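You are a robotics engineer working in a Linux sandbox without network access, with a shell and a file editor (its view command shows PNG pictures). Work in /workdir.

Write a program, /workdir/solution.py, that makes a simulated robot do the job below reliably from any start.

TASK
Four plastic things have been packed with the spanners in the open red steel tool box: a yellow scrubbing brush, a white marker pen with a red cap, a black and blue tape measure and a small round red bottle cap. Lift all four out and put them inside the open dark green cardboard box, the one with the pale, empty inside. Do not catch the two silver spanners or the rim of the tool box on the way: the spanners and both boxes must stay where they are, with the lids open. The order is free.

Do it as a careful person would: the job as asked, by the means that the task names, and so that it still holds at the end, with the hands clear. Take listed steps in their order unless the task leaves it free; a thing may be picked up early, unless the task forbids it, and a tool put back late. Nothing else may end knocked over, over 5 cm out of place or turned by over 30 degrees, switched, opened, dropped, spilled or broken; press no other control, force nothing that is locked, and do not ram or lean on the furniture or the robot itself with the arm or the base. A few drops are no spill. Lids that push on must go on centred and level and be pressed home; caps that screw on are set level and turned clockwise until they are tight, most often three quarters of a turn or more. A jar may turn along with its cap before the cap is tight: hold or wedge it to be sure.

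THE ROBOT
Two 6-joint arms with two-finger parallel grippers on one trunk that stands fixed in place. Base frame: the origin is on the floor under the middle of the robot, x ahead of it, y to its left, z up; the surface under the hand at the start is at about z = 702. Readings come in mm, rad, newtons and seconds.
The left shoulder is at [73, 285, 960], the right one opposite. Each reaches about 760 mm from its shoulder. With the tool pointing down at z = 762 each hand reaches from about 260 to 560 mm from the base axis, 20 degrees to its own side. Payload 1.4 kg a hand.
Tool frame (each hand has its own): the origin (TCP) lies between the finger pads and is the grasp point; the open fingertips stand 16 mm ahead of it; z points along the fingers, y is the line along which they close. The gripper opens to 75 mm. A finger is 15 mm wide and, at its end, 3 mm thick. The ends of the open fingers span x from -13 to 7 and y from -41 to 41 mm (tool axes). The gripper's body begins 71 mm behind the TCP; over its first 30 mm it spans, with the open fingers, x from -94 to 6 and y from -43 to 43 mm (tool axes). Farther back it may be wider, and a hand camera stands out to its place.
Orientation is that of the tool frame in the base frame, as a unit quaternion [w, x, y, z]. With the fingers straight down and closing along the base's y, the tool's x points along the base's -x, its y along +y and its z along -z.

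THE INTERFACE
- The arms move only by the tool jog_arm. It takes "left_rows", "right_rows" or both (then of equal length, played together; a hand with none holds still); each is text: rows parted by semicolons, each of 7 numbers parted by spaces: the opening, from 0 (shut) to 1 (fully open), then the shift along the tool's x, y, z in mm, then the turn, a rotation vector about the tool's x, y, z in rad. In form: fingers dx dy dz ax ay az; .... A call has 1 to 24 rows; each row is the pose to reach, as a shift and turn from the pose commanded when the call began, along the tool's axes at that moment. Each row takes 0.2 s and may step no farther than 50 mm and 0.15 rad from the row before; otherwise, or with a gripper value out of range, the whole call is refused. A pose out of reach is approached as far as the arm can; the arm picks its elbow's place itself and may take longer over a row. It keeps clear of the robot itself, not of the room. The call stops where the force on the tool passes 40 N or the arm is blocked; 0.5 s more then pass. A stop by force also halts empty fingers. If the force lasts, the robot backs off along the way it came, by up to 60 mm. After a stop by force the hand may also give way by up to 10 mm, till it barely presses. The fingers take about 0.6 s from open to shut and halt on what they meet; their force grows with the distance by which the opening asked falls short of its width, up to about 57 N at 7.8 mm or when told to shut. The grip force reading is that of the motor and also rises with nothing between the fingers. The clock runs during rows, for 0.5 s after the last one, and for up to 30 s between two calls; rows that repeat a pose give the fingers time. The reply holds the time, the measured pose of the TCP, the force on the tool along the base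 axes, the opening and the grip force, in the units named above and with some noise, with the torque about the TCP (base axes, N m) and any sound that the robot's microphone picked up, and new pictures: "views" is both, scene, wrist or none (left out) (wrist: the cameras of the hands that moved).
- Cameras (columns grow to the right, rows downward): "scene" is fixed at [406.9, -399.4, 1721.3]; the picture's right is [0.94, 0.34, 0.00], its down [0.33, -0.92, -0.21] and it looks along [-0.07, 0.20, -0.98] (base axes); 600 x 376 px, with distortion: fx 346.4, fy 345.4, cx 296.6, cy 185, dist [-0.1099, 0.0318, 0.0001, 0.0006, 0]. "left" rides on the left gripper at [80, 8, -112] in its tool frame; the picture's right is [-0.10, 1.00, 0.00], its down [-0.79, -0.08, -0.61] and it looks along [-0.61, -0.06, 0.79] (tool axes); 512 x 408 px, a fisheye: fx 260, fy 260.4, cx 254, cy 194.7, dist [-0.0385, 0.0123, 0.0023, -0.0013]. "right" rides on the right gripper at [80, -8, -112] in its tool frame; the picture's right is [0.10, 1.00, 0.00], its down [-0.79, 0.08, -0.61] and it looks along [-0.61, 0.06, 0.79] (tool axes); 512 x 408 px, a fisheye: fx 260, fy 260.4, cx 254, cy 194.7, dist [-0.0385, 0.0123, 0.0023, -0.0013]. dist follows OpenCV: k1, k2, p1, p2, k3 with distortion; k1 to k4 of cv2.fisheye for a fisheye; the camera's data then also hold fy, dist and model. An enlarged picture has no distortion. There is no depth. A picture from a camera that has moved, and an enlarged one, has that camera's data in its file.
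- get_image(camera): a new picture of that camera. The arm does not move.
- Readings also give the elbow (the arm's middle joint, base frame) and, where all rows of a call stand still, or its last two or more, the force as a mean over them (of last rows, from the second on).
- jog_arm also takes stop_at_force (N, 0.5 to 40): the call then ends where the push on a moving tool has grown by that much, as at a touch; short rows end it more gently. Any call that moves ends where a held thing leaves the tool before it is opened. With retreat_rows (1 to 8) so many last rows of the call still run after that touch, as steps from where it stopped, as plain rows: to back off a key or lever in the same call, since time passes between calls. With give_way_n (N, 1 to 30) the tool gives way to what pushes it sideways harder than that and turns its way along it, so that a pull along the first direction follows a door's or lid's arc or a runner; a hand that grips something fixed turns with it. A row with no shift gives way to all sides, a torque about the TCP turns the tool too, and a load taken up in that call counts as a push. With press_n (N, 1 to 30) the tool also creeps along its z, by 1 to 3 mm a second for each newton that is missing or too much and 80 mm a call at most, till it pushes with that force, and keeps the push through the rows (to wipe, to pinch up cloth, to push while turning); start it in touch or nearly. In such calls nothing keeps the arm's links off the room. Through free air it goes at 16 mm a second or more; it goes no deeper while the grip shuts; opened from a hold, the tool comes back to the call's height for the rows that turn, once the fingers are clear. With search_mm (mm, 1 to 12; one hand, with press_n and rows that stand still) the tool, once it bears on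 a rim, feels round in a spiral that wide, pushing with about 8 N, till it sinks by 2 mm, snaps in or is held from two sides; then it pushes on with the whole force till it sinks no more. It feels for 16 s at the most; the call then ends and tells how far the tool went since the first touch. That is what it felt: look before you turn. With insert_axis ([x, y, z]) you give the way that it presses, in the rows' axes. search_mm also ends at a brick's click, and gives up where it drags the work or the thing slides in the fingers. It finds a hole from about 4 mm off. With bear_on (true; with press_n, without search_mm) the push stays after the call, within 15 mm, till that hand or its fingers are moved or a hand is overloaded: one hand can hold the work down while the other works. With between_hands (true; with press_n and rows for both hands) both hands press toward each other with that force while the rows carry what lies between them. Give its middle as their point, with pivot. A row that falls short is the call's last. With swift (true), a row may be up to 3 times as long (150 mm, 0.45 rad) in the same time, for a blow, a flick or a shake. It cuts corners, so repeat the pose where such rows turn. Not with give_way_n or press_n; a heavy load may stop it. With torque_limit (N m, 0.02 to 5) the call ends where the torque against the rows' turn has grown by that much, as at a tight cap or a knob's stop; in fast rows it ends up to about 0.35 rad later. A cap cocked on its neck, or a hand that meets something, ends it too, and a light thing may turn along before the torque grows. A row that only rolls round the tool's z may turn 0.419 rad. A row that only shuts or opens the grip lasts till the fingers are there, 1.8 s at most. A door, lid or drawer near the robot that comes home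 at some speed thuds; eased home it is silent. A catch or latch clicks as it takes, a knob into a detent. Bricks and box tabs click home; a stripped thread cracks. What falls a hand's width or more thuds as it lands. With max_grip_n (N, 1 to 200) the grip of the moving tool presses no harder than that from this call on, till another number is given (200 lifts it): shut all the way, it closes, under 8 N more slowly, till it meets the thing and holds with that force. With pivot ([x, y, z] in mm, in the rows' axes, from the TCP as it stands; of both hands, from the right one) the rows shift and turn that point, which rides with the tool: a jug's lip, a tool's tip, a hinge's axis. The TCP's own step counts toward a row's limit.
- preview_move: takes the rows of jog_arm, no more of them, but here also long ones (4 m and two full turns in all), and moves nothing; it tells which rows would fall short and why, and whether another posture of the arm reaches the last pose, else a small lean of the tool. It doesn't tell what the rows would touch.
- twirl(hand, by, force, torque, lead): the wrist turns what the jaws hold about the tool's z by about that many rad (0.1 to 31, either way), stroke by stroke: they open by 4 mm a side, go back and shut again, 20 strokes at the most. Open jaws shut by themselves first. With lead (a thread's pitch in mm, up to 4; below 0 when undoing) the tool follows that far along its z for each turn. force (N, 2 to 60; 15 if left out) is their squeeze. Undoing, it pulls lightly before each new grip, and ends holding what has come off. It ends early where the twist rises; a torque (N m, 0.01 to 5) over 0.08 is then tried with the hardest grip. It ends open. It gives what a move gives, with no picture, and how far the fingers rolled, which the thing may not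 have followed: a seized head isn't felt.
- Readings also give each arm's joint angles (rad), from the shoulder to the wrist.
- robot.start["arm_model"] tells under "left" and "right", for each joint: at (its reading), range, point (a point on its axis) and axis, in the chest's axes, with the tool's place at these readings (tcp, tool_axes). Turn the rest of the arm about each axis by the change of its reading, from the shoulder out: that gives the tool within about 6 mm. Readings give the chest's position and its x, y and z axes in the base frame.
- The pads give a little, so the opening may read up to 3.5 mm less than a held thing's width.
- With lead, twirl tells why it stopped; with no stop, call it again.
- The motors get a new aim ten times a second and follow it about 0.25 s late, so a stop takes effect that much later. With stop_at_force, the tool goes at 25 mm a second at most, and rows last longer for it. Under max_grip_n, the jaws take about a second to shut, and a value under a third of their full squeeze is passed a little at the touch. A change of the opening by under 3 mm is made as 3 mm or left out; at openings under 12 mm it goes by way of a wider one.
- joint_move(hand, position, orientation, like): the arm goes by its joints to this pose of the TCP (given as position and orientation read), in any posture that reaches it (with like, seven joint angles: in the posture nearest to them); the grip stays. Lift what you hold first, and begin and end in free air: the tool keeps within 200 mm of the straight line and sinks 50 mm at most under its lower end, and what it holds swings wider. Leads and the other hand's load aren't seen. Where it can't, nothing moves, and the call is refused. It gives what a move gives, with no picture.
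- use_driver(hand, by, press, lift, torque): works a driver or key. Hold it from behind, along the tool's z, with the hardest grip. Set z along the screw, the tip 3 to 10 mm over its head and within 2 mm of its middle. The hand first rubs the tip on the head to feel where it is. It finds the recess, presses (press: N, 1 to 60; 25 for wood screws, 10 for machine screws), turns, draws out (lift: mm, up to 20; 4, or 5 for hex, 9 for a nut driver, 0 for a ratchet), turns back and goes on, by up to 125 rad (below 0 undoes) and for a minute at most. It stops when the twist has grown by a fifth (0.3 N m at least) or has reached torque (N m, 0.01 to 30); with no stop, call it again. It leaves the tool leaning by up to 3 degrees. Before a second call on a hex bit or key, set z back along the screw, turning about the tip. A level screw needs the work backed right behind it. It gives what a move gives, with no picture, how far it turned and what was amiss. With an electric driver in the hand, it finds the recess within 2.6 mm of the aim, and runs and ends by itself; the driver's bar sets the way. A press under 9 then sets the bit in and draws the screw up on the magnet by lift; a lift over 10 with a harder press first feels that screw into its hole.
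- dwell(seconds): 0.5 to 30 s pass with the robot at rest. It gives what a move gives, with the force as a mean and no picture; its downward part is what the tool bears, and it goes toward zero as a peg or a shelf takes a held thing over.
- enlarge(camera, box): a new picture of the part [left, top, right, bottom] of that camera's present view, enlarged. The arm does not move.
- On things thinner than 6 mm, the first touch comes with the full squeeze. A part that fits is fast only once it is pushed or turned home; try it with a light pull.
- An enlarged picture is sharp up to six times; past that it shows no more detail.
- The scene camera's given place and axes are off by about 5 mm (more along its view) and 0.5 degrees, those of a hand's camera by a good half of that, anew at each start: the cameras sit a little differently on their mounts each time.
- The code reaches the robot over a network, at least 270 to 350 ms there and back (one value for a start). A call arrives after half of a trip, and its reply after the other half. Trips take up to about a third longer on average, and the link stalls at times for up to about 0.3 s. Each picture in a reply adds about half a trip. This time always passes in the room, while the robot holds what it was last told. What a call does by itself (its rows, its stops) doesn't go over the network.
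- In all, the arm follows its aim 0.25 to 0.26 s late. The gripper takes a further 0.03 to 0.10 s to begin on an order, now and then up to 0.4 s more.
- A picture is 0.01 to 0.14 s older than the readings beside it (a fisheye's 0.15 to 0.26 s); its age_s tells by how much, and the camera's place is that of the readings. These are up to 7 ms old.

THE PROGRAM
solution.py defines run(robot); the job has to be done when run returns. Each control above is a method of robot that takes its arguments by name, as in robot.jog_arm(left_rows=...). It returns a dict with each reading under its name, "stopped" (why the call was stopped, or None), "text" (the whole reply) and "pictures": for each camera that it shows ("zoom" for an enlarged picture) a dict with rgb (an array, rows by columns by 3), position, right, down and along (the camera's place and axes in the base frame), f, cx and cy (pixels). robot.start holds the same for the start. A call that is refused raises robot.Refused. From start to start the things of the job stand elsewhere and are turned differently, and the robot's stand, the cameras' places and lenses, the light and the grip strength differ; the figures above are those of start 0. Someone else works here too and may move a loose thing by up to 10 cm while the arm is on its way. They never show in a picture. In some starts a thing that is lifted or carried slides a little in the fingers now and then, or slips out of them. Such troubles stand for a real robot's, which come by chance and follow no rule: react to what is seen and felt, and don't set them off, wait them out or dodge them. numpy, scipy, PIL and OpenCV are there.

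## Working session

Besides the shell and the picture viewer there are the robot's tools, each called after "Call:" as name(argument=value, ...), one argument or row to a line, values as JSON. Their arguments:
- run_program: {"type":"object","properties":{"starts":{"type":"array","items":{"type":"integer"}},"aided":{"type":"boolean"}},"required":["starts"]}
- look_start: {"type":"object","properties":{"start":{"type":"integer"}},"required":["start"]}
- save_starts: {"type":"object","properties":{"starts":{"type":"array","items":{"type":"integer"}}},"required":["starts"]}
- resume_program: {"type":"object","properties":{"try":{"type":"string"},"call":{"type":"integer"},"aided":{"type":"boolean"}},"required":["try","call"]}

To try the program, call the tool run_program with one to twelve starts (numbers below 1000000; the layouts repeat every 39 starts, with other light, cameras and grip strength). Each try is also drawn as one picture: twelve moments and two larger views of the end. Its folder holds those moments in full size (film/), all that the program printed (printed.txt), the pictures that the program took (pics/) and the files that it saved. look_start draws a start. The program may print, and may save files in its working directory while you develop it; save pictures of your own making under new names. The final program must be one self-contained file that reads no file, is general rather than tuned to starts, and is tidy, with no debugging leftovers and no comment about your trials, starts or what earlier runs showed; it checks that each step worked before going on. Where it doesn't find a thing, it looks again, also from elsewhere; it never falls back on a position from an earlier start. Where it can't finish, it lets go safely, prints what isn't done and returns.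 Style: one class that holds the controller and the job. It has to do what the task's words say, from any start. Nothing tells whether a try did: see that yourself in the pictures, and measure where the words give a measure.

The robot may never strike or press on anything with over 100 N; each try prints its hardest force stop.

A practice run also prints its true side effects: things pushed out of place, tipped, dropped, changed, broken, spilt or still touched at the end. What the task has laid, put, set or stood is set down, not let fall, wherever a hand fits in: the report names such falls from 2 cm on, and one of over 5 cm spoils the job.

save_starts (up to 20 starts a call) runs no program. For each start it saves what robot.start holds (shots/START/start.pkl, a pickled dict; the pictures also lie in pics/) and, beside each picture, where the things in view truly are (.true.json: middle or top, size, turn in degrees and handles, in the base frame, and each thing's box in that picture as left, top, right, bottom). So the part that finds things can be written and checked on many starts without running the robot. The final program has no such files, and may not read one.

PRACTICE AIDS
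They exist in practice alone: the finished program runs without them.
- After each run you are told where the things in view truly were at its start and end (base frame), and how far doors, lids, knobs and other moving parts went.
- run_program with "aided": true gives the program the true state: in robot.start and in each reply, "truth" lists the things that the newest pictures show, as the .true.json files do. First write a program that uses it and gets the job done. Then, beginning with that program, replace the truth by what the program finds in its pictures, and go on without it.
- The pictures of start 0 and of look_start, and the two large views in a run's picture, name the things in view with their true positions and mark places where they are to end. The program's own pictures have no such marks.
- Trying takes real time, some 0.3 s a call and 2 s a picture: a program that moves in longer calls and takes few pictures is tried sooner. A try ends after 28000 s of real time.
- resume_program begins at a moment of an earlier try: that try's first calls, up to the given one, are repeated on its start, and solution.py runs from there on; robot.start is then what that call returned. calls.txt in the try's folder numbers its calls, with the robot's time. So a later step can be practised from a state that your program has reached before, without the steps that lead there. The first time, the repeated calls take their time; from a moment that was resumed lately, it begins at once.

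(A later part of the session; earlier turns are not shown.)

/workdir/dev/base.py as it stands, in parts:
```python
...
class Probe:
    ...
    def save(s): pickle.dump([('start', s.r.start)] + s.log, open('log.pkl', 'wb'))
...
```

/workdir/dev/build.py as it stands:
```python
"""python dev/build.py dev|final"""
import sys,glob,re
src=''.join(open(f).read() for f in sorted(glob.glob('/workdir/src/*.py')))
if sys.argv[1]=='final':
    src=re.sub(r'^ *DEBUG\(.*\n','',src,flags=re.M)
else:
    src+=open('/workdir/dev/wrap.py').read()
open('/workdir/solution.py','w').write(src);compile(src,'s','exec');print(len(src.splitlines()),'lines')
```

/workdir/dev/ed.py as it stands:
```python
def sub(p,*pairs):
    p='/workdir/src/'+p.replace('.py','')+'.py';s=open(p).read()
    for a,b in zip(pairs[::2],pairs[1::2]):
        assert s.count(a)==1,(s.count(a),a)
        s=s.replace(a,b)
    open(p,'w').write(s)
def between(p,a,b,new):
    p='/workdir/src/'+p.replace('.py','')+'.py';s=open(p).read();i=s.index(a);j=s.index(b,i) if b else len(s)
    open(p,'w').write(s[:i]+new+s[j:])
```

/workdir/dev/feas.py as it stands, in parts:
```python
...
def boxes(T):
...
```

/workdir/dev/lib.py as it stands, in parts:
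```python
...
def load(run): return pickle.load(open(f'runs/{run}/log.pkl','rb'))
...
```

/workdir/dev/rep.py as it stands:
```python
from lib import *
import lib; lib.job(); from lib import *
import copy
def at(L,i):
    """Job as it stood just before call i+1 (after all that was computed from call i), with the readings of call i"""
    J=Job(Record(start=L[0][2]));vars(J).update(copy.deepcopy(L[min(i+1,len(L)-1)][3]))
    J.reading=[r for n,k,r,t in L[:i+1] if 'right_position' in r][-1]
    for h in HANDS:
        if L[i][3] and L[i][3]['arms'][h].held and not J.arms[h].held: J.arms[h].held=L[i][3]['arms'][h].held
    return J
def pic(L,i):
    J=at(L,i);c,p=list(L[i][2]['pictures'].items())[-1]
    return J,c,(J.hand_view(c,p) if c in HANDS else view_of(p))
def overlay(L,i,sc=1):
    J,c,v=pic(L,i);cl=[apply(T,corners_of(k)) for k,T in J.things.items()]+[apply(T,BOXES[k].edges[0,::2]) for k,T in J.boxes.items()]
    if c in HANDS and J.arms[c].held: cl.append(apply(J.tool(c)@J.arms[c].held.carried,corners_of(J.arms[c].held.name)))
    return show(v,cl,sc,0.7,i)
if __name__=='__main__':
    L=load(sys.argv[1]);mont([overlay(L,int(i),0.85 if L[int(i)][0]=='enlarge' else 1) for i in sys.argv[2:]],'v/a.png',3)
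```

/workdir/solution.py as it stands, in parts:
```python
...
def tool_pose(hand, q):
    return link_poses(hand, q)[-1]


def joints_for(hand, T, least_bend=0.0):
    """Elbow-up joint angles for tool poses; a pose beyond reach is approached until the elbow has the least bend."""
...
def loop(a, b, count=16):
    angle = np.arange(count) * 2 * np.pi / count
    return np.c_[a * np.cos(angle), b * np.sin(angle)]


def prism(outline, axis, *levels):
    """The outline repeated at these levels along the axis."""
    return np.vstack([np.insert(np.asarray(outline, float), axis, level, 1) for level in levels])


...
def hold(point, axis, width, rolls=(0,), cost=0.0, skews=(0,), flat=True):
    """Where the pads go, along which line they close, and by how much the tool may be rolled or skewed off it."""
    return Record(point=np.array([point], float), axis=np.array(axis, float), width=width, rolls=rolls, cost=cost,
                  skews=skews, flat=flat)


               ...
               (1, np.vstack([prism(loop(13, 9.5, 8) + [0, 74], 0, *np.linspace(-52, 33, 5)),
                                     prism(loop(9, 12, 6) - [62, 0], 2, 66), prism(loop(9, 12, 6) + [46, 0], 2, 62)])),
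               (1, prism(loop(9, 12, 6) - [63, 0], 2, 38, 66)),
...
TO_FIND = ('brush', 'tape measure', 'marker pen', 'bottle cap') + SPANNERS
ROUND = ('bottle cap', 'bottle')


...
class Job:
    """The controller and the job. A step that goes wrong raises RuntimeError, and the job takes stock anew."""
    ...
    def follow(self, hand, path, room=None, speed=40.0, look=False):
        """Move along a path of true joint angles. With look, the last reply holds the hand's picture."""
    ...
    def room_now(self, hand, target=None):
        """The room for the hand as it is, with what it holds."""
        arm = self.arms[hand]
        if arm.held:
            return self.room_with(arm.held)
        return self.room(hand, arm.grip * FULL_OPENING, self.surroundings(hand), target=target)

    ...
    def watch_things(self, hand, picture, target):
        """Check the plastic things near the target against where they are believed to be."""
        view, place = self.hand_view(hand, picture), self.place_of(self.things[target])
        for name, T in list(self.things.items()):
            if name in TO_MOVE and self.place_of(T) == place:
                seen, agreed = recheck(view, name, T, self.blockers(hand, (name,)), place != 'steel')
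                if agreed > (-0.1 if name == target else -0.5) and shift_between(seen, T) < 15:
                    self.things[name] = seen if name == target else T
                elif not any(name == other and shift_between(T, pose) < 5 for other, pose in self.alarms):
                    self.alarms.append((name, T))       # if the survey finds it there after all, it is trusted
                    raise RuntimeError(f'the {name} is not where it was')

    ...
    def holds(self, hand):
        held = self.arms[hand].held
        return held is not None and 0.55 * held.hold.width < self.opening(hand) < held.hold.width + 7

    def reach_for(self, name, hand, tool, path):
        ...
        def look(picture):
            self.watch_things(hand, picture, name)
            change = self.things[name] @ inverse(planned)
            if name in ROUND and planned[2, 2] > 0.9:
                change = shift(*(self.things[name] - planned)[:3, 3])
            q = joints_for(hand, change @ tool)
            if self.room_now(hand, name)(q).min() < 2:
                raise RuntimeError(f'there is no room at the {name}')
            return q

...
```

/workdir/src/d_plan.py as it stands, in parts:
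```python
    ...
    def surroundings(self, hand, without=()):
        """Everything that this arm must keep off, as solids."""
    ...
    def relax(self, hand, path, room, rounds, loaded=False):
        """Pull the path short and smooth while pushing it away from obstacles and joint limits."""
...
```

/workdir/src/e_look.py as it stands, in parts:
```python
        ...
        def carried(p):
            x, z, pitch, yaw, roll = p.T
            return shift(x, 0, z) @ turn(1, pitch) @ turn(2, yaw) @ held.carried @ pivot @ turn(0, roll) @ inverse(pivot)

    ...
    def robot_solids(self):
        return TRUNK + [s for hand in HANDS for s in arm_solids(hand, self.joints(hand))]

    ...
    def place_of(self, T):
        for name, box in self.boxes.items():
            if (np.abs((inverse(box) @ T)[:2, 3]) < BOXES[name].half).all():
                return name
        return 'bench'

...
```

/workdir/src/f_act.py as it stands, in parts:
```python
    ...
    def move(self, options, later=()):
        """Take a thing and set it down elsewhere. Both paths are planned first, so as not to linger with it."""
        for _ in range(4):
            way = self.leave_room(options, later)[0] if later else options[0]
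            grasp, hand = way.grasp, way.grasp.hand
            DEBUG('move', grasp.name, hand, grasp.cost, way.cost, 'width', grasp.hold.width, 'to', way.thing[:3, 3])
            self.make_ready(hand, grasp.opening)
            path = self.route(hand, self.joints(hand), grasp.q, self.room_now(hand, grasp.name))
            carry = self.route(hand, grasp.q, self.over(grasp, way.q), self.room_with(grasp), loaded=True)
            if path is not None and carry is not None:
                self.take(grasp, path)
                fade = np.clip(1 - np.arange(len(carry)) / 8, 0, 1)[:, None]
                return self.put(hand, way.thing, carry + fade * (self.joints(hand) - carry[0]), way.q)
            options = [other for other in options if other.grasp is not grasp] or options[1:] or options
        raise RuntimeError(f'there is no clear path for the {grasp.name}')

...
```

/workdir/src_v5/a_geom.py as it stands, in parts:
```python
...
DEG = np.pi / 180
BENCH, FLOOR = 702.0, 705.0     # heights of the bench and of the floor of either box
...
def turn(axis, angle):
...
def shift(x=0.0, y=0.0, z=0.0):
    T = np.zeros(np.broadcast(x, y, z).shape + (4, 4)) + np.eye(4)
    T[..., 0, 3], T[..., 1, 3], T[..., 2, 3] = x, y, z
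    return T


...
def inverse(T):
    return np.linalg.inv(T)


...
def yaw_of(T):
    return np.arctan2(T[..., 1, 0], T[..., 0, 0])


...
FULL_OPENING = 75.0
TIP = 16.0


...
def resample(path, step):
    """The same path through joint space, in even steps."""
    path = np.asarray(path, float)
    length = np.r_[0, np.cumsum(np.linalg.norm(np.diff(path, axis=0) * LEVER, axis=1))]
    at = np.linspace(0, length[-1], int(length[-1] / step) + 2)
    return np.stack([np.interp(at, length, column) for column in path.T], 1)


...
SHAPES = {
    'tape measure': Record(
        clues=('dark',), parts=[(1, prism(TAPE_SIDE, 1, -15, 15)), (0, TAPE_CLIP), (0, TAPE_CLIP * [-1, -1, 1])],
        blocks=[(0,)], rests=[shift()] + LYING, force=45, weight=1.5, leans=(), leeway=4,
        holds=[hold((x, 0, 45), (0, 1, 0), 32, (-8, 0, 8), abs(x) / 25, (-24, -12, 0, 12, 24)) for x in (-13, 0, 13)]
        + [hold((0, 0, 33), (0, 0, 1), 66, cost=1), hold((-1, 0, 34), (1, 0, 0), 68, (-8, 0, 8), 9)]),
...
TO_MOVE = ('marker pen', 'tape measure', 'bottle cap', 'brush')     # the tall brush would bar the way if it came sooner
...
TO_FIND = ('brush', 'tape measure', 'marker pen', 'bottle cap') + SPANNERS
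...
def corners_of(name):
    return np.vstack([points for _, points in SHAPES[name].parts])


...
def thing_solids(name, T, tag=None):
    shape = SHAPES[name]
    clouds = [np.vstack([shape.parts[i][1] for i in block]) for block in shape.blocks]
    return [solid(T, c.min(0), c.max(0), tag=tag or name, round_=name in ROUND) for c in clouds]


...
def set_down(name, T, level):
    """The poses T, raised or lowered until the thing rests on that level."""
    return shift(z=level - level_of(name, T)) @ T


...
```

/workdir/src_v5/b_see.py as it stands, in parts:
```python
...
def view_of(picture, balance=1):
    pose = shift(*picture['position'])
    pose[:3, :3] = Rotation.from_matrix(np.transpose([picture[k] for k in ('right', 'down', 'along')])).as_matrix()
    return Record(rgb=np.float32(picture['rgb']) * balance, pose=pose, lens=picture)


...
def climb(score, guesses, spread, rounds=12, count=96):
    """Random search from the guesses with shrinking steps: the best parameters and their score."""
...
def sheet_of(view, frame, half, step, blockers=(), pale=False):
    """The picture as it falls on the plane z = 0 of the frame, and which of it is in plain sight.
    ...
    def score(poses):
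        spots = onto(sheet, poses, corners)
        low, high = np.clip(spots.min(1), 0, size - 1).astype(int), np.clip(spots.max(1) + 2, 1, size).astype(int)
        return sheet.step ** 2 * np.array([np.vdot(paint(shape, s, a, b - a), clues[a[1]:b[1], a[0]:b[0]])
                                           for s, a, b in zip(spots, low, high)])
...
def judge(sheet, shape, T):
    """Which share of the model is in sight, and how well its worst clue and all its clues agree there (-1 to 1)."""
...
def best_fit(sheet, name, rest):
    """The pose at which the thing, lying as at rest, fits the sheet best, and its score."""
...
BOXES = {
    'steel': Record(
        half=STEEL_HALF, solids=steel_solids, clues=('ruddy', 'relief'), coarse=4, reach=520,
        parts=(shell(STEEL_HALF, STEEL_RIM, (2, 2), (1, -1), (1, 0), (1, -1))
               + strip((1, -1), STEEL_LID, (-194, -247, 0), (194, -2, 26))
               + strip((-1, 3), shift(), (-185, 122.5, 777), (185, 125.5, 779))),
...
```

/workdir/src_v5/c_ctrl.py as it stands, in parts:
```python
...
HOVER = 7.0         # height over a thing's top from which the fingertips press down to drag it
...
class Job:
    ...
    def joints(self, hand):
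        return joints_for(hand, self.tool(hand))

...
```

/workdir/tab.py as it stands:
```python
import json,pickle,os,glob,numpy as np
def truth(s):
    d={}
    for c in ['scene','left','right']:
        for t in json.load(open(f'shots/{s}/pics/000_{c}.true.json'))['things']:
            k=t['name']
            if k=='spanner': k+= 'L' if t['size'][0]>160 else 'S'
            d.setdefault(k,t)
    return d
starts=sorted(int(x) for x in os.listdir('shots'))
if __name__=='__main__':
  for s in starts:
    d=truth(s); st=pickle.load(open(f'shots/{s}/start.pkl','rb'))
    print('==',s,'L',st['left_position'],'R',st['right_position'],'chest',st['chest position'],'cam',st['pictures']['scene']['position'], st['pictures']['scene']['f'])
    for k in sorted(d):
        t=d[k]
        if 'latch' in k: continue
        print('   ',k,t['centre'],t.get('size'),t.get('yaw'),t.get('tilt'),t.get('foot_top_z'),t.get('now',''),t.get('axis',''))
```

View /workdir/v/a.png

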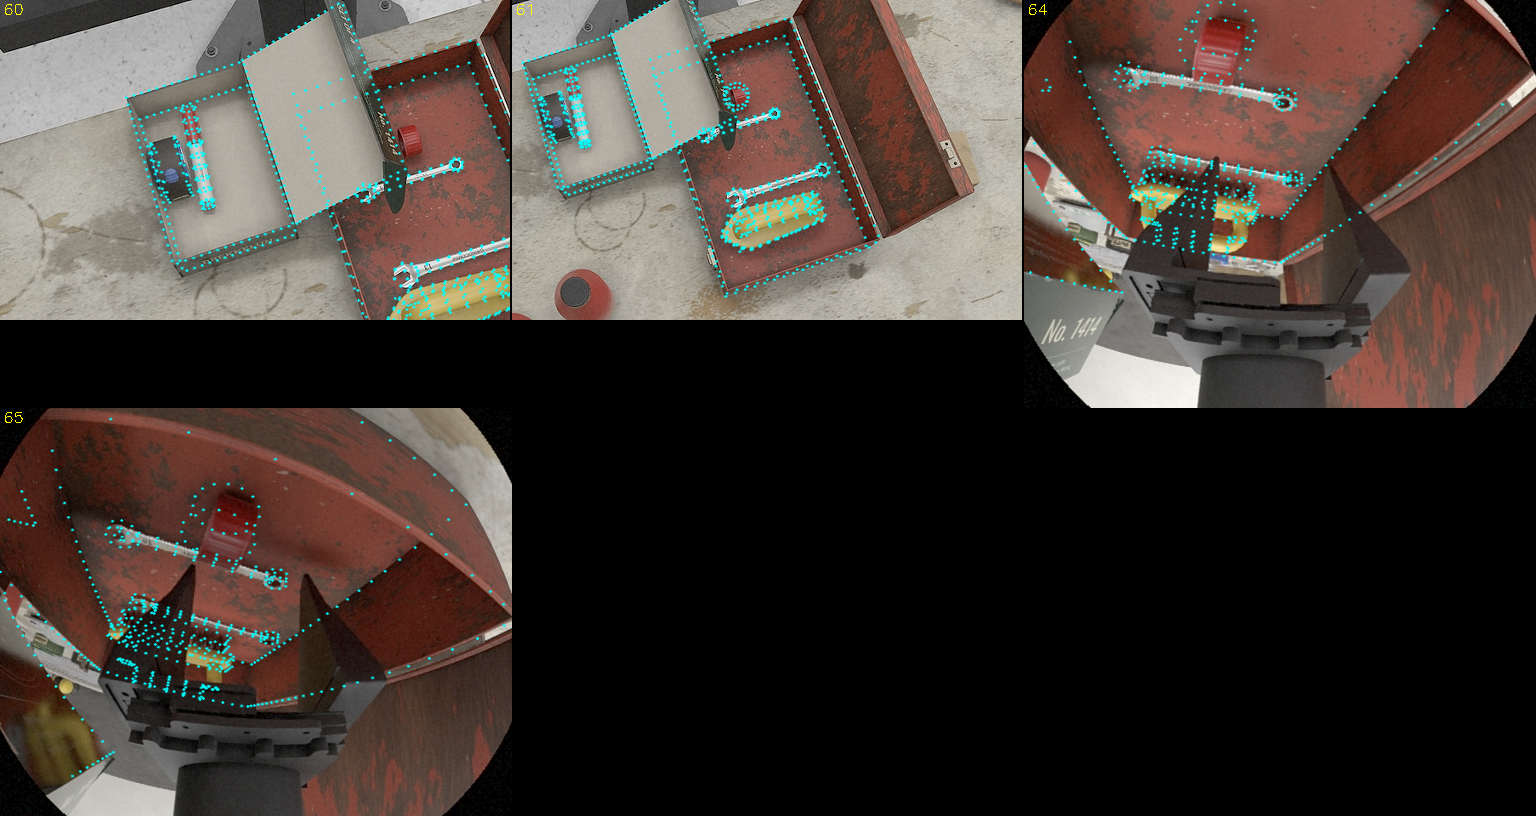

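```bash
cd /workdir; cat > dev/t_edge.py <<'EOF'
from rep import *
import sys,glob,os
def scores(J,view,name,place):
    chart=J.charts[place]
    fixtures = J.robot_solids() + J.surroundings(None, TO_FIND)[1:]
    frame = chart.frame @ shift(z=np.ptp(corners_of(name)[:, 2]) / 2)
    known = [s for other, T in J.things.items() if other!=name for s in thing_solids(other, T)]
    sheet = sheet_of(view, frame, chart.half, 1.0, fixtures + known, place != 'steel')
    out=[]
    for rest in SHAPES[name].rests:
        T,v=best_fit(sheet,name,set_down(name,rest,FLOOR))
        out.append((round(float(v)),np.round(judge(sheet,SHAPES[name],T),2).tolist(),np.round(T[:2,3]).tolist()) if T is not None else None)
    return out
L=load('018_start2046')
for i,(n,k,r,t) in enumerate(L):
    if n=='enlarge' and L[i-1][0]=='enlarge' and i>55:
        J=at(L,i)
        print(i,scores(J,J.charts['steel'].view,'bottle cap','steel'))
print('upright cases')
for d in sorted(glob.glob('runs/01[68]_*'))[:16]:
    L=load(os.path.basename(d))
    idx=[i for i,(n,k,r,t) in enumerate(L) if n=='enlarge' and L[i-1][0]=='enlarge']
    i=idx[1]
    J=at(L,i)
    if 'bottle cap' in J.things and 'steel' in J.charts: print(d,i,np.round(J.things['bottle cap'][:3,3]),scores(J,J.charts['steel'].view,'bottle cap',J.place_of(J.things['bottle cap'])))
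EOF
./py dev/t_edge.py 2>&1 | grep -v '^\[' | cut -c1-220
```

```text
Traceback (most recent call last):
  File "/workdir/dev/t_edge.py", line 18, in <module>
    print(i,scores(J,J.charts['steel'].view,'bottle cap','steel'))
                     ~~~~~~~~^^^^^^^^^
KeyError: 'steel'
```

```bash
cd /workdir; cat > dev/t_edge.py <<'EOF'
from rep import *
import sys,glob,os
def scores(L,i,name,place='steel'):
    J=at(L,i)
    view=view_of(L[i][2]['pictures']['zoom'],J.balance['scene'])
    fixtures = J.robot_solids() + J.surroundings(None, TO_FIND)[1:]
    frame = J.boxes[place]@shift(z=FLOOR) @ shift(z=np.ptp(corners_of(name)[:, 2]) / 2)
    known = [s for other, T in J.things.items() if other!=name for s in thing_solids(other, T)]
    sheet = sheet_of(view, frame, BOXES[place].half, 1.0, fixtures + known, place != 'steel')
    out=[]
    for rest in SHAPES[name].rests:
        T,v=best_fit(sheet,name,set_down(name,rest,FLOOR))
        out.append((round(float(v)),np.round(judge(sheet,SHAPES[name],T),2).astype(float).round(2).tolist(),np.round(T[:2,3]).tolist()) if T is not None else None)
    return out
L=load('018_start2046')
for i,(n,k,r,t) in enumerate(L):
    if n=='enlarge' and L[i-1][0]=='enlarge' and i>55:
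        print(i,scores(L,i,'bottle cap'))
print('upright cases')
for d in sorted(glob.glob('runs/01[68]_*'))[:22]:
    L=load(os.path.basename(d))
    idx=[i for i,(n,k,r,t) in enumerate(L) if n=='enlarge' and L[i-1][0]=='enlarge']
    i=idx[0]
    print(d[5:],i,scores(L,i,'bottle cap'))
EOF
./py dev/t_edge.py 2>&1 | grep -v '^\[' | cut -c1-220
```

```text
61 [(803, [0.74, 0.68, 0.68], [408.0, 11.0]), (879, [0.96, 0.78, 0.78], [410.0, 14.0])]
74 [(596, [0.43, 0.87, 0.87], [411.0, 0.0]), (633, [0.56, 0.9, 0.9], [412.0, 3.0])]
86 [(218, [0.16, 0.88, 0.88], [414.0, -10.0]), (218, [0.18, 0.93, 0.93], [415.0, -11.0])]
87 [(230, [0.18, 0.8, 0.8], [414.0, -9.0]), (233, [0.22, 0.84, 0.84], [413.0, -7.0])]
103 [(682, [0.97, 0.44, 0.44], [410.0, 22.0]), (539, [0.98, 0.4, 0.4], [412.0, 20.0])]
120 [(570, [0.96, 0.37, 0.37], [410.0, 21.0]), (434, [1.0, 0.32, 0.32], [411.0, 22.0])]
132 [(168, [0.47, 0.23, 0.23], [404.0, 1.0]), (132, [0.49, 0.19, 0.19], [403.0, 1.0])]
133 [(118, [0.42, 0.18, 0.18], [404.0, -1.0]), (92, [0.48, 0.14, 0.14], [404.0, -0.0])]
149 [(1175, [0.99, 0.72, 0.72], [369.0, 47.0]), (1047, [0.99, 0.74, 0.74], [372.0, 45.0])]
169 [None, None]
upright cases
016_start2044 5 [None, None]
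016_start2046 5 [(20, [0.03, 0.47, 0.47], [365.0, -14.0]), (30, [0.04, 0.67, 0.67], [370.0, -13.0])]
016_start2054 5 [(348, [0.23, 0.94, 0.94], [328.0, -139.0]), (315, [0.25, 0.91, 0.91], [330.0, -139.0])]
016_start2056 5 [(27, [0.03, 0.56, 0.56], [374.0, 70.0]), (35, [0.06, 0.49, 0.49], [372.0, 62.0])]
016_start2057 5 [(1256, [1.0, 0.85, 0.85], [408.0, -31.0]), (1043, [0.99, 0.84, 0.84], [410.0, -30.0])]
016_start2060 5 [(693, [0.47, 0.93, 0.93], [390.0, 54.0]), (657, [0.54, 0.91, 0.91], [392.0, 55.0])]
016_start2061 5 [(386, [0.27, 0.9, 0.9], [421.0, 80.0]), (376, [0.31, 0.9, 0.9], [427.0, 81.0])]
016_start2062 5 [(1205, [0.98, 0.77, 0.77], [473.0, 200.0]), (1146, [1.0, 0.84, 0.84], [474.0, 197.0])]
016_start2066 5 [(422, [0.31, 0.92, 0.92], [380.0, 31.0]), (377, [0.34, 0.93, 0.93], [380.0, 30.0])]
016_start50 5 [(1077, [0.99, 0.79, 0.79], [384.0, -104.0]), (878, [0.99, 0.82, 0.82], [385.0, -103.0])]
016_start64 5 [(1095, [0.99, 0.72, 0.72], [487.0, 3.0]), (1094, [1.0, 0.84, 0.84], [487.0, 0.0])]
016_start75 5 [(896, [0.81, 0.71, 0.71], [388.0, 47.0]), (872, [0.78, 0.84, 0.84], [390.0, 46.0])]
018_start1 5 [(1178, [0.98, 0.8, 0.8], [291.0, -54.0]), (1027, [1.0, 0.85, 0.85], [290.0, -55.0])]
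018_start111 5 [(43, [0.05, 0.59, 0.59], [402.0, 76.0]), (64, [0.08, 0.75, 0.75], [396.0, 79.0])]
018_start2044 5 [None, None]
018_start2046 5 [(32, [0.03, 0.66, 0.66], [367.0, -14.0]), (40, [0.05, 0.74, 0.74], [372.0, -11.0])]
018_start2061 5 [(386, [0.28, 0.86, 0.86], [421.0, 80.0]), (376, [0.3, 0.9, 0.9], [427.0, 81.0])]
018_start37 5 [(1241, [0.98, 0.81, 0.81], [335.0, -159.0]), (1119, [1.0, 0.85, 0.85], [334.0, -156.0])]
018_start41 5 [(1259, [0.98, 0.78, 0.78], [389.0, -55.0]), (1206, [1.0, 0.9, 0.9], [386.0, -58.0])]
018_start50 5 [(1086, [0.99, 0.79, 0.79], [384.0, -104.0]), (885, [0.98, 0.85, 0.85], [385.0, -103.0])]
018_start64 5 [(1119, [0.99, 0.73, 0.73], [487.0, 2.0]), (1100, [1.0, 0.84, 0.84], [487.0, 1.0])]
018_start75 5 [(940, [0.81, 0.75, 0.75], [388.0, 47.0]), (918, [0.99, 0.84, 0.84], [391.0, 50.0])]
```

```bash
cd /workdir; cat > dev/t_yaw.py <<'EOF'
from rep import *
import sys,glob,os
# pose changes of things made by hand views
for d in sorted(glob.glob('runs/01[68]_*')):
    L=load(os.path.basename(d))
    for i,(n,k,r,t) in enumerate(L[:-1]):
        if n=='jog_arm' and r.get('pictures') and t and L[i+1][3]:
            a,b=t['things'],L[i+1][3]['things']
            for name in TO_MOVE:
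                if name in a and name in b and np.abs(a[name]-b[name]).max()>1e-6:
                    dy=((yaw_of(b[name]@inverse(a[name])))/DEG+180)%360-180
                    print(d[5:],i,name,np.round((b[name]-a[name])[:2,3],1),round(float(dy),1))
EOF
./py dev/t_yaw.py 2>&1 | cut -c1-220; ls runs/018_start75
```

```text
016_start2044 111 marker pen [ 4.6 -1.4] -0.4
016_start2044 125 bottle cap [-5.1  0.3] -5.0
016_start2046 66 bottle cap [-3.8  1.2] -14.6
016_start2056 65 bottle cap [-3.8  0. ] 20.7
016_start2061 10 marker pen [-0.4 -8.9] 0.9
016_start2061 49 tape measure [-2.7  1.1] -9.0
018_start1 43 tape measure [-1.2  3.3] 5.8
018_start2046 77 bottle cap [ 9.3 -1.9] -0.2
018_start75 55 tape measure [-1.9 -4.7] -23.4
018_start75 63 tape measure [ 5.6 -4.6] -2.1
018_start75 64 tape measure [-5.2 -0.1] -14.9
calls.txt
debug.txt
film
film.png
log.pkl
pics
printed.txt
solution.py
```

```bash
cd /workdir; cp -r src src_v6; cat > /tmp/e1.py <<'EOF'
from ed import *
sub('e_look', """                    self.things[name] = seen if name == target else T
""", """                    if name == target:      # a close view tells the heading of long things only
                        self.things[name] = seen if name in LONG else shift(*(seen - T)[:3, 3]) @ T
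""")
sub('f_act', """            change = self.things[name] @ inverse(planned)
            if name in ROUND and planned[2, 2] > 0.9:
                change = shift(*(self.things[name] - planned)[:3, 3])
            q = joints_for(hand, change @ tool)
""", """            q = joints_for(hand, self.things[name] @ inverse(planned) @ tool)
""")
sub('a_geom', """ROUND = ('bottle cap', 'bottle')
""", """ROUND, LONG = ('bottle cap', 'bottle'), ('marker pen', 'brush')
""")
sub('f_act', "0.55 * held.hold.width", "0.45 * held.hold.width")
sub('a_geom', """                                     prism(loop(9, 12, 6) - [62, 0], 2, 66), prism(loop(9, 12, 6) + [46, 0], 2, 62)])),""",
"""                              prism(loop(9, 12, 6) - [62, 0], 2, 66), prism(loop(9, 12, 6) + [46, 0], 2, 62)])),""")
EOF
./py /tmp/e1.py; python dev/build.py final; awk 'length>120{print FILENAME": "FNR": "length}' solution.py | head -40; python -m pyflakes solution.py 2>&1 | head; cat dev/wrap.py
```

```text
1898 lines
solution.py: 529: 122
solution.py: 916: 123
solution.py: 1157: 122
solution.py: 1367: 124
solution.py: 1502: 121
solution.py: 1504: 122
solution.py: 1803: 121
python3.13: No module named pyflakes

import pickle, time, traceback, copy
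np.set_printoptions(precision=1, suppress=True, linewidth=170)
_G = Record(job=None, rec=None)
def DEBUG(*a):
    with open('debug.txt', 'a') as f:
        print(f'[{len(_G.rec.log) - 1} {_G.job.reading["time_s"]:.0f}s]', *[round(float(x), 2) if isinstance(x, (float, np.floating)) else x for x in a], file=f)
class Rec:
    def __init__(s, r): s.r = r; s.start = r.start; s.Refused = r.Refused; s.log = [('start', {}, r.start, None)]
    def __getattr__(s, n):
        def f(**k):
            J = _G.job
            state = copy.deepcopy({key: getattr(J, key) for key in ('boxes', 'things', 'bottles', 'arms')})
            rep = getattr(s.r, n)(**k); s.log.append((n, k, rep, state)); return rep
        return f
def run(robot):
    if set(robot.start.get('pictures') or {}) != {'scene', 'left', 'right'}:
        reps = {c: robot.get_image(camera=c) for c in ('scene', 'left', 'right')}
        st = dict(robot.dwell(seconds=0.5)); st['pictures'] = {c: r['pictures'][c] for c, r in reps.items()}
        class Resumed:
            start = st
            def __getattr__(s, n, r=robot): return getattr(r, n)
        robot = Resumed()
    R = _G.rec = Rec(robot); J = _G.job = Job(R); t0 = time.time(); c0 = time.process_time()
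    def say(*a): DEBUG('PRINT', *a); __import__('builtins').print(*a)
    globals()['print'] = lambda *a, **k: __import__('builtins').print(*a, **k) if k else say(*a)
    try:
        J.run()
    except Exception:
        say(traceback.format_exc()[-700:])
    finally:
        DEBUG('end real', round(time.time() - t0), 'cpu', round(time.process_time() - c0))
        pickle.dump(R.log, open('log.pkl', 'wb'))
```

```bash
cd /workdir; cat > dev/unused.py <<'EOF'
import ast,re,collections
src=open('/workdir/solution.py').read();t=ast.parse(src)
loads=collections.Counter(n.id for n in ast.walk(t) if isinstance(n,ast.Name) and isinstance(n.ctx,ast.Load))
attrs=collections.Counter(n.attr for n in ast.walk(t) if isinstance(n,ast.Attribute) and isinstance(n.ctx,ast.Load))
for n in t.body:
    names=[]
    if isinstance(n,ast.FunctionDef): names=[n.name]
    elif isinstance(n,ast.Assign): names=[x.id for tg in n.targets for x in ast.walk(tg) if isinstance(x,ast.Name)]
    elif isinstance(n,(ast.Import,ast.ImportFrom)): names=[(a.asname or a.name) for a in n.names]
    elif isinstance(n,ast.ClassDef):
        for m in n.body:
            if isinstance(m,ast.FunctionDef) and not attrs[m.name]: print('method',m.name)
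    for x in names:
        if not loads[x]: print('top',x)
for f in ast.walk(t):
    if isinstance(f,ast.FunctionDef):
        l={n.id for n in ast.walk(f) if isinstance(n,ast.Name) and isinstance(n.ctx,ast.Load)}
        s={n.id for n in ast.walk(f) if isinstance(n,ast.Name) and isinstance(n.ctx,ast.Store)}|{a.arg for a in f.args.args}
        for x in s-l-{'_','self'}: print('local',f.name,x)
kw={k.arg for n in ast.walk(t) if isinstance(n,ast.Call) and getattr(n.func,'id','')=='Record' for k in n.keywords if k.arg}
print('fields',[k for k in kw if not attrs[k]])
import builtins
defined={n.id for n in ast.walk(t) if isinstance(n,ast.Name) and isinstance(n.ctx,ast.Store)}|{n.name for n in ast.walk(t) if isinstance(n,(ast.FunctionDef,ast.ClassDef))}|{a.arg for n in ast.walk(t) if isinstance(n,ast.arguments) for a in n.args+([n.vararg] if n.vararg else [])+([n.kwarg] if n.kwarg else [])}|{(a.asname or a.name) for n in ast.walk(t) if isinstance(n,(ast.Import,ast.ImportFrom)) for a in n.names}|{n.name for n in ast.walk(t) if isinstance(n,ast.ExceptHandler)}
print('undefined',[x for x in loads if x not in defined and not hasattr(builtins,x)])
for i,l in enumerate(src.splitlines(),1):
    if len(l)>120: print(i,l)
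EOF
python dev/unused.py
```

```text
top TIP
method __init__
top run
fields []
undefined []
529             value = np.minimum((0.38 - r + g + 0.8 * (b - g) + 0.45 * np.clip(gloom - 0.7, 0, 1)) * 6, (gloom - 0.35) * 5)
916         """Correct what friction and sag have left, until the fingertips stand at their goal or something is in the way."""
1157                         path = np.vstack([path[:a], resample(self.relax(hand, path[a:b], room, 25, loaded), 5), path[b:]])
1367             apart = [np.hypot(np.linalg.norm((way.thing - other)[:2, 3]), size * np.linalg.norm((way.thing - other)[:2, 0]))
1502             return shift(x, 0, z) @ turn(1, pitch) @ turn(2, yaw) @ held.carried @ pivot @ turn(0, roll) @ inverse(pivot)
1504         best = climb(lambda p: score(tool @ carried(p)) - 15 * ((p / spread) ** 2).sum(1), np.zeros(5), spread, 12, 48)[0]
1803         for path in ([self.joints(hand), stroke[0]], stroke, [stroke[-1], joints_for(hand, shift(z=HOVER) @ above[-1])]):
```

```bash
cd /workdir; cat > /tmp/e2.py <<'EOF'
from ed import *
sub('a_geom', "TIP = 16.0\n", "")
sub('b_see', """            value = np.minimum((0.38 - r + g + 0.8 * (b - g) + 0.45 * np.clip(gloom - 0.7, 0, 1)) * 6, (gloom - 0.35) * 5)
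            value = np.maximum(value, (b - r - 0.15) * 5)
""", """            grey = 0.38 - r + g + 0.8 * (b - g) + 0.45 * np.clip(gloom - 0.7, 0, 1)
            value = np.maximum(np.minimum(grey * 6, (gloom - 0.35) * 5), (b - r - 0.15) * 5)
""")
sub('c_ctrl', "Correct what friction and sag have left, until the fingertips stand at their goal or something is in the way.",
    "Correct what friction and sag have left, until the fingertips are at their goal or meet something.")
sub('d_plan', """                        path = np.vstack([path[:a], resample(self.relax(hand, path[a:b], room, 25, loaded), 5), path[b:]])
""", """                        stretch = resample(self.relax(hand, path[a:b], room, 25, loaded), 5)
                        path = np.vstack([path[:a], stretch, path[b:]])
""")
sub('d_plan', """            apart = [np.hypot(np.linalg.norm((way.thing - other)[:2, 3]), size * np.linalg.norm((way.thing - other)[:2, 0]))
                     for other in tried]
""", """            apart = [np.linalg.norm((way.thing - other)[:2] * [size, 0, 0, 1]) for other in tried]
""")
sub('e_look', """            return shift(x, 0, z) @ turn(1, pitch) @ turn(2, yaw) @ held.carried @ pivot @ turn(0, roll) @ inverse(pivot)

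        best = climb(lambda p: score(tool @ carried(p)) - 15 * ((p / spread) ** 2).sum(1), np.zeros(5), spread, 12, 48)[0]
""", """            rolled = held.carried @ pivot @ turn(0, roll) @ inverse(pivot)
            return shift(x, 0, z) @ turn(1, pitch) @ turn(2, yaw) @ rolled

        def likelihood(p):
            return score(tool @ carried(p)) - 15 * ((p / spread) ** 2).sum(1)

        best = climb(likelihood, np.zeros(5), spread, 12, 48)[0]
""")
sub('f_act', """        for path in ([self.joints(hand), stroke[0]], stroke, [stroke[-1], joints_for(hand, shift(z=HOVER) @ above[-1])]):
""", """        clear = joints_for(hand, shift(z=HOVER) @ above[-1])
        for path in ([self.joints(hand), stroke[0]], stroke, [stroke[-1], clear]):
""")
sub('f_act', "Take a thing and set it down elsewhere. Both paths are planned first, so as not to linger with it.",
    "Take a thing and set it down elsewhere. Nothing is lifted until there is a clear path for it.")
EOF
./py /tmp/e2.py; python dev/build.py final; python dev/unused.py; python dev/build.py dev; ls shots/9 shots/1023 2>&1 | head -20; ./py -c "
from tab import *
for s in (9,1023,48):
    try: print(s,{k:v for k,v in truth(s).items()})
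    except Exception as e: print(s,e)
" | cut -c1-1500
```

```text
1902 lines
method __init__
top run
fields []
undefined []
1952 lines
ls: cannot access 'shots/1023': No such file or directory
shots/9:
pics
start.pkl
9 {'scrubbing brush': {'name': 'scrubbing brush', 'centre': [610.0, -96.0, 747.0], 'size': [163.0, 63.0, 84.0], 'yaw': -90.0, 'tilt': 0, 'foot_top_z': [705.0, 789.0], 'handles': [[610.0, -86.0, 780.0]], 'box': [332, 211, 348, 253]}, 'green brake pad box': {'name': 'green brake pad box', 'centre': [1357.0, -465.0, 778.0], 'size': [222.0, 152.0, 71.0], 'yaw': 57.0, 'tilt': 39, 'foot_top_z': [702.0, 853.0], 'box': [113, 107, 181, 178]}, 'marker pen': {'name': 'marker pen', 'centre': [490.0, -99.0, 714.0], 'size': [135.0, 20.0, 18.0], 'yaw': -90.0, 'tilt': 0, 'foot_top_z': [705.0, 723.0], 'box': [367, 212, 372, 247]}, 'tape measure': {'name': 'tape measure', 'centre': [379.0, -59.0, 738.0], 'size': [72.0, 32.0, 67.0], 'yaw': -90.0, 'tilt': 1, 'foot_top_z': [705.0, 772.0], 'box': [393, 229, 406, 248]}, 'lid': {'name': 'lid', 'centre': [380.0, -149.0, 716.0], 'size': [40.0, 40.0, 22.0], 'yaw': -90.0, 'tilt': 0, 'foot_top_z': [705.0, 727.0], 'box': [391, 211, 402, 221]}, 'spannerL': {'name': 'spanner', 'centre': [555.0, -62.0, 709.0], 'size': [174.0, 30.0, 9.0], 'yaw': -90.0, 'tilt': 1, 'foot_top_z': [703.0, 714.0], 'handles': [[554.0, -62.0, 709.0]], 'box': [349, 218, 357, 262]}, 'spannerS': {'name': 'spanner', 'centre': [440.0, -89.0, 708.0], 'size': [141.0, 23.0, 7.0], 'yaw': -90.0, 'tilt': 1, 'foot_top_z': [704.0, 713.0], 'handles': [[439.0, -90.0, 708.0]], 'box': [378, 214, 385, 249]}, 'left tool box latch': {'name': 'left tool box latch', 'centre': [360.0, -208.0, 764.0], 'han
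1023 [Errno 2] No such file or directory: 'shots/1023/pics/000_scene.true.json'
48 [Errno 2] No such file or directory: 'shots/48/pics/000_scene.true.json'
```

Call:
save_starts(
  starts=[48,87,126,2037],
)

```text
shots/48: start.pkl, pics/000_scene.true.json, pics/000_right.true.json, pics/000_left.true.json
shots/87: start.pkl, pics/000_scene.true.json, pics/000_right.true.json, pics/000_left.true.json
shots/126: start.pkl, pics/000_scene.true.json, pics/000_right.true.json, pics/000_left.true.json
shots/2037: start.pkl, pics/000_scene.true.json, pics/000_right.true.json, pics/000_left.true.json
```

```bash
cd /workdir; ./py -c "
from tab import *
for s in (9,48,87,126,2037):
    t=truth(s)
    print(s,{k:(v['centre'],v['yaw'],v['tilt']) for k,v in t.items() if 'box' in k and 'latch' not in k})
from PIL import Image
ims=[Image.open(f'shots/{s}/pics/000_scene.png') for s in (9,48,87,126)]
W=Image.new('RGB',(1200,752))
for i,im in enumerate(ims): W.paste(im,(600*(i%2),376*(i//2)))
W.save('v/a.png')
" | cut -c1-400
```

```text
Traceback (most recent call last):
  File "<string>", line 5, in <module>
    print(s,{k:(v['centre'],v['yaw'],v['tilt']) for k,v in t.items() if 'box' in k and 'latch' not in k})
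                            ~^^^^^^^
KeyError: 'yaw'
```

View /workdir/v/a.png

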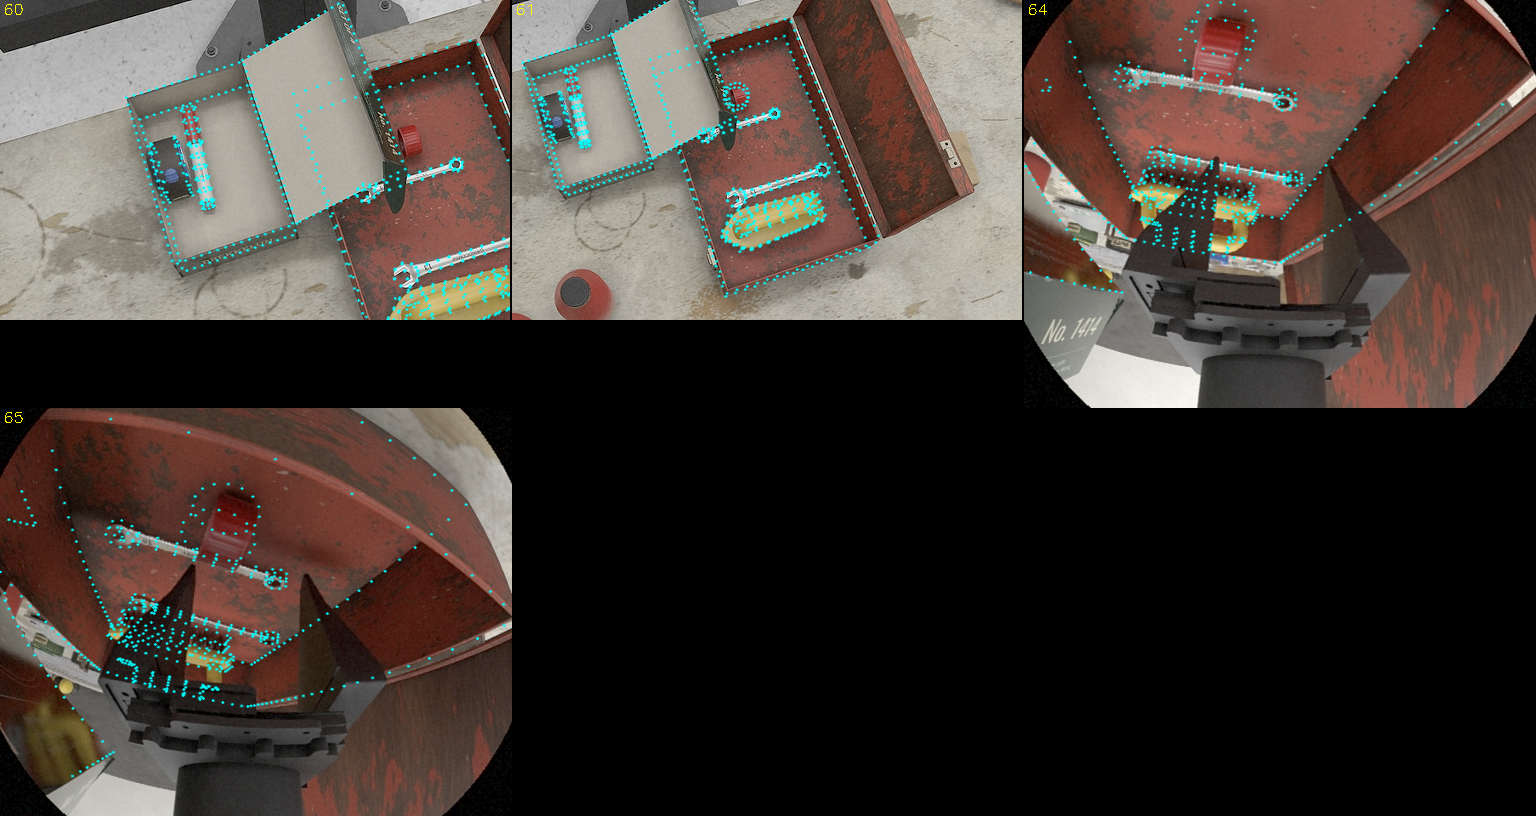

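```bash
cd /workdir; ./py -c "
from tab import *
for s in (9,48,87,126,2037):
    t=truth(s)
    print(s,{k:(v.get('centre'),v.get('yaw'),v.get('tilt')) for k,v in t.items() if 'box' in k and 'latch' not in k})
from PIL import Image
ims=[Image.open(f'shots/{s}/pics/000_scene.png') for s in (9,48,87,126)]
W=Image.new('RGB',(1200,752))
for i,im in enumerate(ims): W.paste(im,(600*(i%2),376*(i//2)))
W.save('v/b.png')
" | cut -c1-400
```

```text
9 {'green brake pad box': ([1357.0, -465.0, 778.0], 57.0, 39), 'tool box lid': ([500.0, 87.0, 896.0], None, None), 'red tool box': ([500.0, -79.0, 740.0], 0.0, 0)}
48 {'green brake pad box': ([1357.0, -465.0, 778.0], 57.0, 39), 'tool box lid': ([500.0, 87.0, 896.0], None, None), 'red tool box': ([500.0, -79.0, 740.0], 0.0, 0)}
87 {'green brake pad box': ([1357.0, -465.0, 778.0], 57.0, 39), 'tool box lid': ([500.0, 87.0, 896.0], None, None), 'red tool box': ([500.0, -79.0, 740.0], 0.0, 0)}
126 {'green brake pad box': ([1357.0, -465.0, 778.0], 57.0, 39), 'tool box lid': ([500.0, 87.0, 896.0], None, None), 'red tool box': ([500.0, -79.0, 740.0], 0.0, 0)}
2037 {'green brake pad box': ([1357.0, -465.0, 778.0], 57.0, 39), 'tool box lid': ([500.0, 87.0, 896.0], None, None), 'red tool box': ([500.0, -79.0, 740.0], 0.0, 0)}
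```

```bash
cd /workdir
python dev/build.py dev; cat >> solution.py <<'EOF'

def _put(self, hand, thing, path, q):
    if not getattr(self, '_once', False):
        self._once = True
        path = resample(path, 3)
        top = int(np.argmax(tool_pose(hand, path)[:, 2, 3]))
        self.follow(hand, path[:max(top // 2, 3)], self.room_now(hand))
    raise RuntimeError('forced')
Job.put = _put
EOF
```

```text
1952 lines
```

Call:
run_program(
  starts=[48,64,1],
)

```text
start 48: the program ran to its end; ended at 63 s after 38 calls; force stops 0; side effects: none; picture: runs/020_start48/film.png
truly, at the start (base frame, mm): scrubbing brush middle [610.0, -96.0, 747.0], turned -90.0 degrees; green brake pad box middle [1357.0, -465.0, 778.0], turned 57.0 degrees; marker pen middle [490.0, -99.0, 714.0], turned -90.0 degrees; tape measure middle [379.0, -59.0, 738.0], turned -90.0 degrees; lid middle [380.0, -149.0, 716.0], turned -90.0 degrees; spanner middle [555.0, -62.0, 709.0], turned -90.0 degrees; spanner middle [440.0, -89.0, 708.0], turned -90.0 degrees; left tool box latch middle [360.0, -208.0, 764.0], turned to 0.0 degrees (shut 0.0, open 60.0); tool box lid middle [500.0, 87.0, 896.0], turned to 100.0 degrees (shut 0.0, open 100.0); red tool box middle [500.0, -79.0, 740.0], turned 0.0 degrees; right tool box latch middle [640.0, -208.0, 764.0], turned to 0.0 degrees (shut 0.0, open 60.0)
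truly, at the end (base frame, mm): scrubbing brush middle [610.0, -96.0, 747.0], turned -90.0 degrees; green brake pad box middle [1357.0, -465.0, 778.0], turned 57.0 degrees; marker pen middle [490.0, -99.0, 714.0], turned -90.0 degrees; tape measure middle [379.0, -59.0, 738.0], turned -90.0 degrees; lid middle [380.0, -149.0, 716.0], turned -90.0 degrees; spanner middle [555.0, -62.0, 709.0], turned -90.0 degrees; spanner middle [440.0, -89.0, 708.0], turned -90.0 degrees
truly, parts that move: left tool box latch turns from 0 (shut) to 60 (open) degrees: 0 at the start, 0 to 0 on the way, 0 at the end; tool box lid turns from 0 (shut) to 100 (open) degrees: 100 at the start, 100 to 100 on the way, 100 at the end; right tool box latch turns from 0 (shut) to 60 (open) degrees: 0 at the start, 0 to 0 on the way, 0 at the end
Trouble: the card box is not to be seen
Trouble: the card box is not to be seen
Trouble: the card box is not to be seen
Trouble: the card box is not to be seen
Not in the green box: marker pen, tape measure, bottle cap, brush

start 64: the program ran to its end; ended at 149 s after 18 calls; force stops 0; side effects: none; picture: runs/020_start64/film.png
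truly, at the start (base frame, mm): scrubbing brush middle [719.0, 53.0, 747.0], turned -90.0 degrees; green brake pad box middle [543.0, -314.0, 737.0], turned 13.0 degrees; marker pen middle [599.0, 50.0, 714.0], turned -90.0 degrees; tape measure middle [488.0, 90.0, 738.0], turned -90.0 degrees; lid middle [489.0, 0.0, 716.0], turned -90.0 degrees; spanner middle [664.0, 87.0, 709.0], turned -90.0 degrees; spanner middle [549.0, 60.0, 708.0], turned -90.0 degrees; green brake pad box lid middle [507.0, -157.0, 840.0], turned to 150.0 degrees (shut 0.0, open 150.0); left tool box latch middle [469.0, -59.0, 764.0], turned to 0.0 degrees (shut 0.0, open 60.0); tool box lid middle [609.0, 236.0, 896.0], turned to 100.0 degrees (shut 0.0, open 100.0); fuel bottle cap middle [700.0, -250.0, 886.0], turned -90.0 degrees; red tool box middle [609.0, 70.0, 740.0], turned 0.0 degrees; fuel bottle middle [700.0, -250.0, 797.0], turned -90.0 degrees
truly, at the end (base frame, mm): scrubbing brush middle [719.0, 53.0, 747.0], turned -90.0 degrees; green brake pad box middle [543.0, -314.0, 737.0], turned 13.0 degrees; marker pen middle [604.0, 53.0, 714.0], turned -101.0 degrees; tape measure middle [488.0, 90.0, 738.0], turned -90.0 degrees; lid middle [489.0, 0.0, 716.0], turned -90.0 degrees; spanner middle [664.0, 87.0, 709.0], turned -90.0 degrees; spanner middle [549.0, 60.0, 708.0], turned -90.0 degrees
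truly, parts that move: green brake pad box lid turns from 0 (shut) to 150 (open) degrees: 150 at the start, 150 to 150 on the way, 150 at the end; left tool box latch turns from 0 (shut) to 60 (open) degrees: 0 at the start, 0 to 0 on the way, 0 at the end; tool box lid turns from 0 (shut) to 100 (open) degrees: 100 at the start, 100 to 100 on the way, 100 at the end; right tool box latch turns from 0 (shut) to 60 (open) degrees: 0 at the start, 0 to 0 on the way, 0 at the end
Trouble: forced
Trouble: forced
Trouble: forced
Trouble: forced
Trouble: forced
Not in the green box: marker pen, tape measure, bottle cap, brush

start 1: the program ran to its end; ended at 105 s after 17 calls; force stops 0; side effects: none; picture: runs/020_start1/film.png
truly, at the start (base frame, mm): scrubbing brush middle [512.0, 3.0, 747.0], turned -90.0 degrees; green brake pad box middle [344.0, -266.0, 737.0], turned -111.0 degrees; marker pen middle [392.0, 0.0, 714.0], turned -90.0 degrees; tape measure middle [282.0, 40.0, 738.0], turned -90.0 degrees; lid middle [282.0, -50.0, 716.0], turned -90.0 degrees; spanner middle [457.0, 37.0, 709.0], turned -90.0 degrees; spanner middle [342.0, 10.0, 708.0], turned -90.0 degrees; tool box lid middle [402.0, 186.0, 896.0], turned to 100.0 degrees (shut 0.0, open 100.0); green brake pad box lid middle [494.0, -326.0, 840.0], turned to 150.0 degrees (shut 0.0, open 150.0); left tool box latch middle [262.0, -109.0, 764.0], turned to 0.0 degrees (shut 0.0, open 60.0); red tool box middle [402.0, 20.0, 740.0], turned 0.0 degrees; right tool box latch middle [542.0, -109.0, 764.0], turned to 0.0 degrees (shut 0.0, open 60.0); fuel bottle cap middle [650.0, -300.0, 886.0], turned -90.0 degrees; fuel bottle middle [650.0, -300.0, 797.0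], turned -90.0 degrees
truly, at the end (base frame, mm): scrubbing brush middle [512.0, 3.0, 747.0], turned -90.0 degrees; green brake pad box middle [344.0, -266.0, 737.0], turned -111.0 degrees; marker pen middle [410.0, 22.0, 714.0], turned -93.0 degrees; tape measure middle [282.0, 40.0, 738.0], turned -90.0 degrees; lid middle [282.0, -50.0, 716.0], turned -90.0 degrees; spanner middle [457.0, 37.0, 709.0], turned -90.0 degrees; spanner middle [342.0, 10.0, 708.0], turned -90.0 degrees; tool box lid middle [402.0, 186.0, 896.0], turned to 100.0 degrees (shut 0.0, open 100.0)
truly, parts that move: tool box lid turns from 0 (shut) to 100 (open) degrees: 100 at the start, 100 to 100 on the way, 100 at the end; green brake pad box lid turns from 0 (shut) to 150 (open) degrees: 150 at the start, 150 to 150 on the way, 150 at the end; left tool box latch turns from 0 (shut) to 60 (open) degrees: 0 at the start, 0 to 0 on the way, 0 at the end; right tool box latch turns from 0 (shut) to 60 (open) degrees: 0 at the start, 0 to 0 on the way, 0 at the end; parts scale tare button slides from 0 (shut) to 2 (open) mm: -0 at the start, -0 to -0 on the way, -0 at the end
Trouble: forced
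Trouble: forced
Trouble: forced
Trouble: forced
Trouble: forced
Not in the green box: marker pen, tape measure, bottle cap, brush
```

```bash
cd /workdir; python dev/build.py dev
```

```text
1952 lines
```

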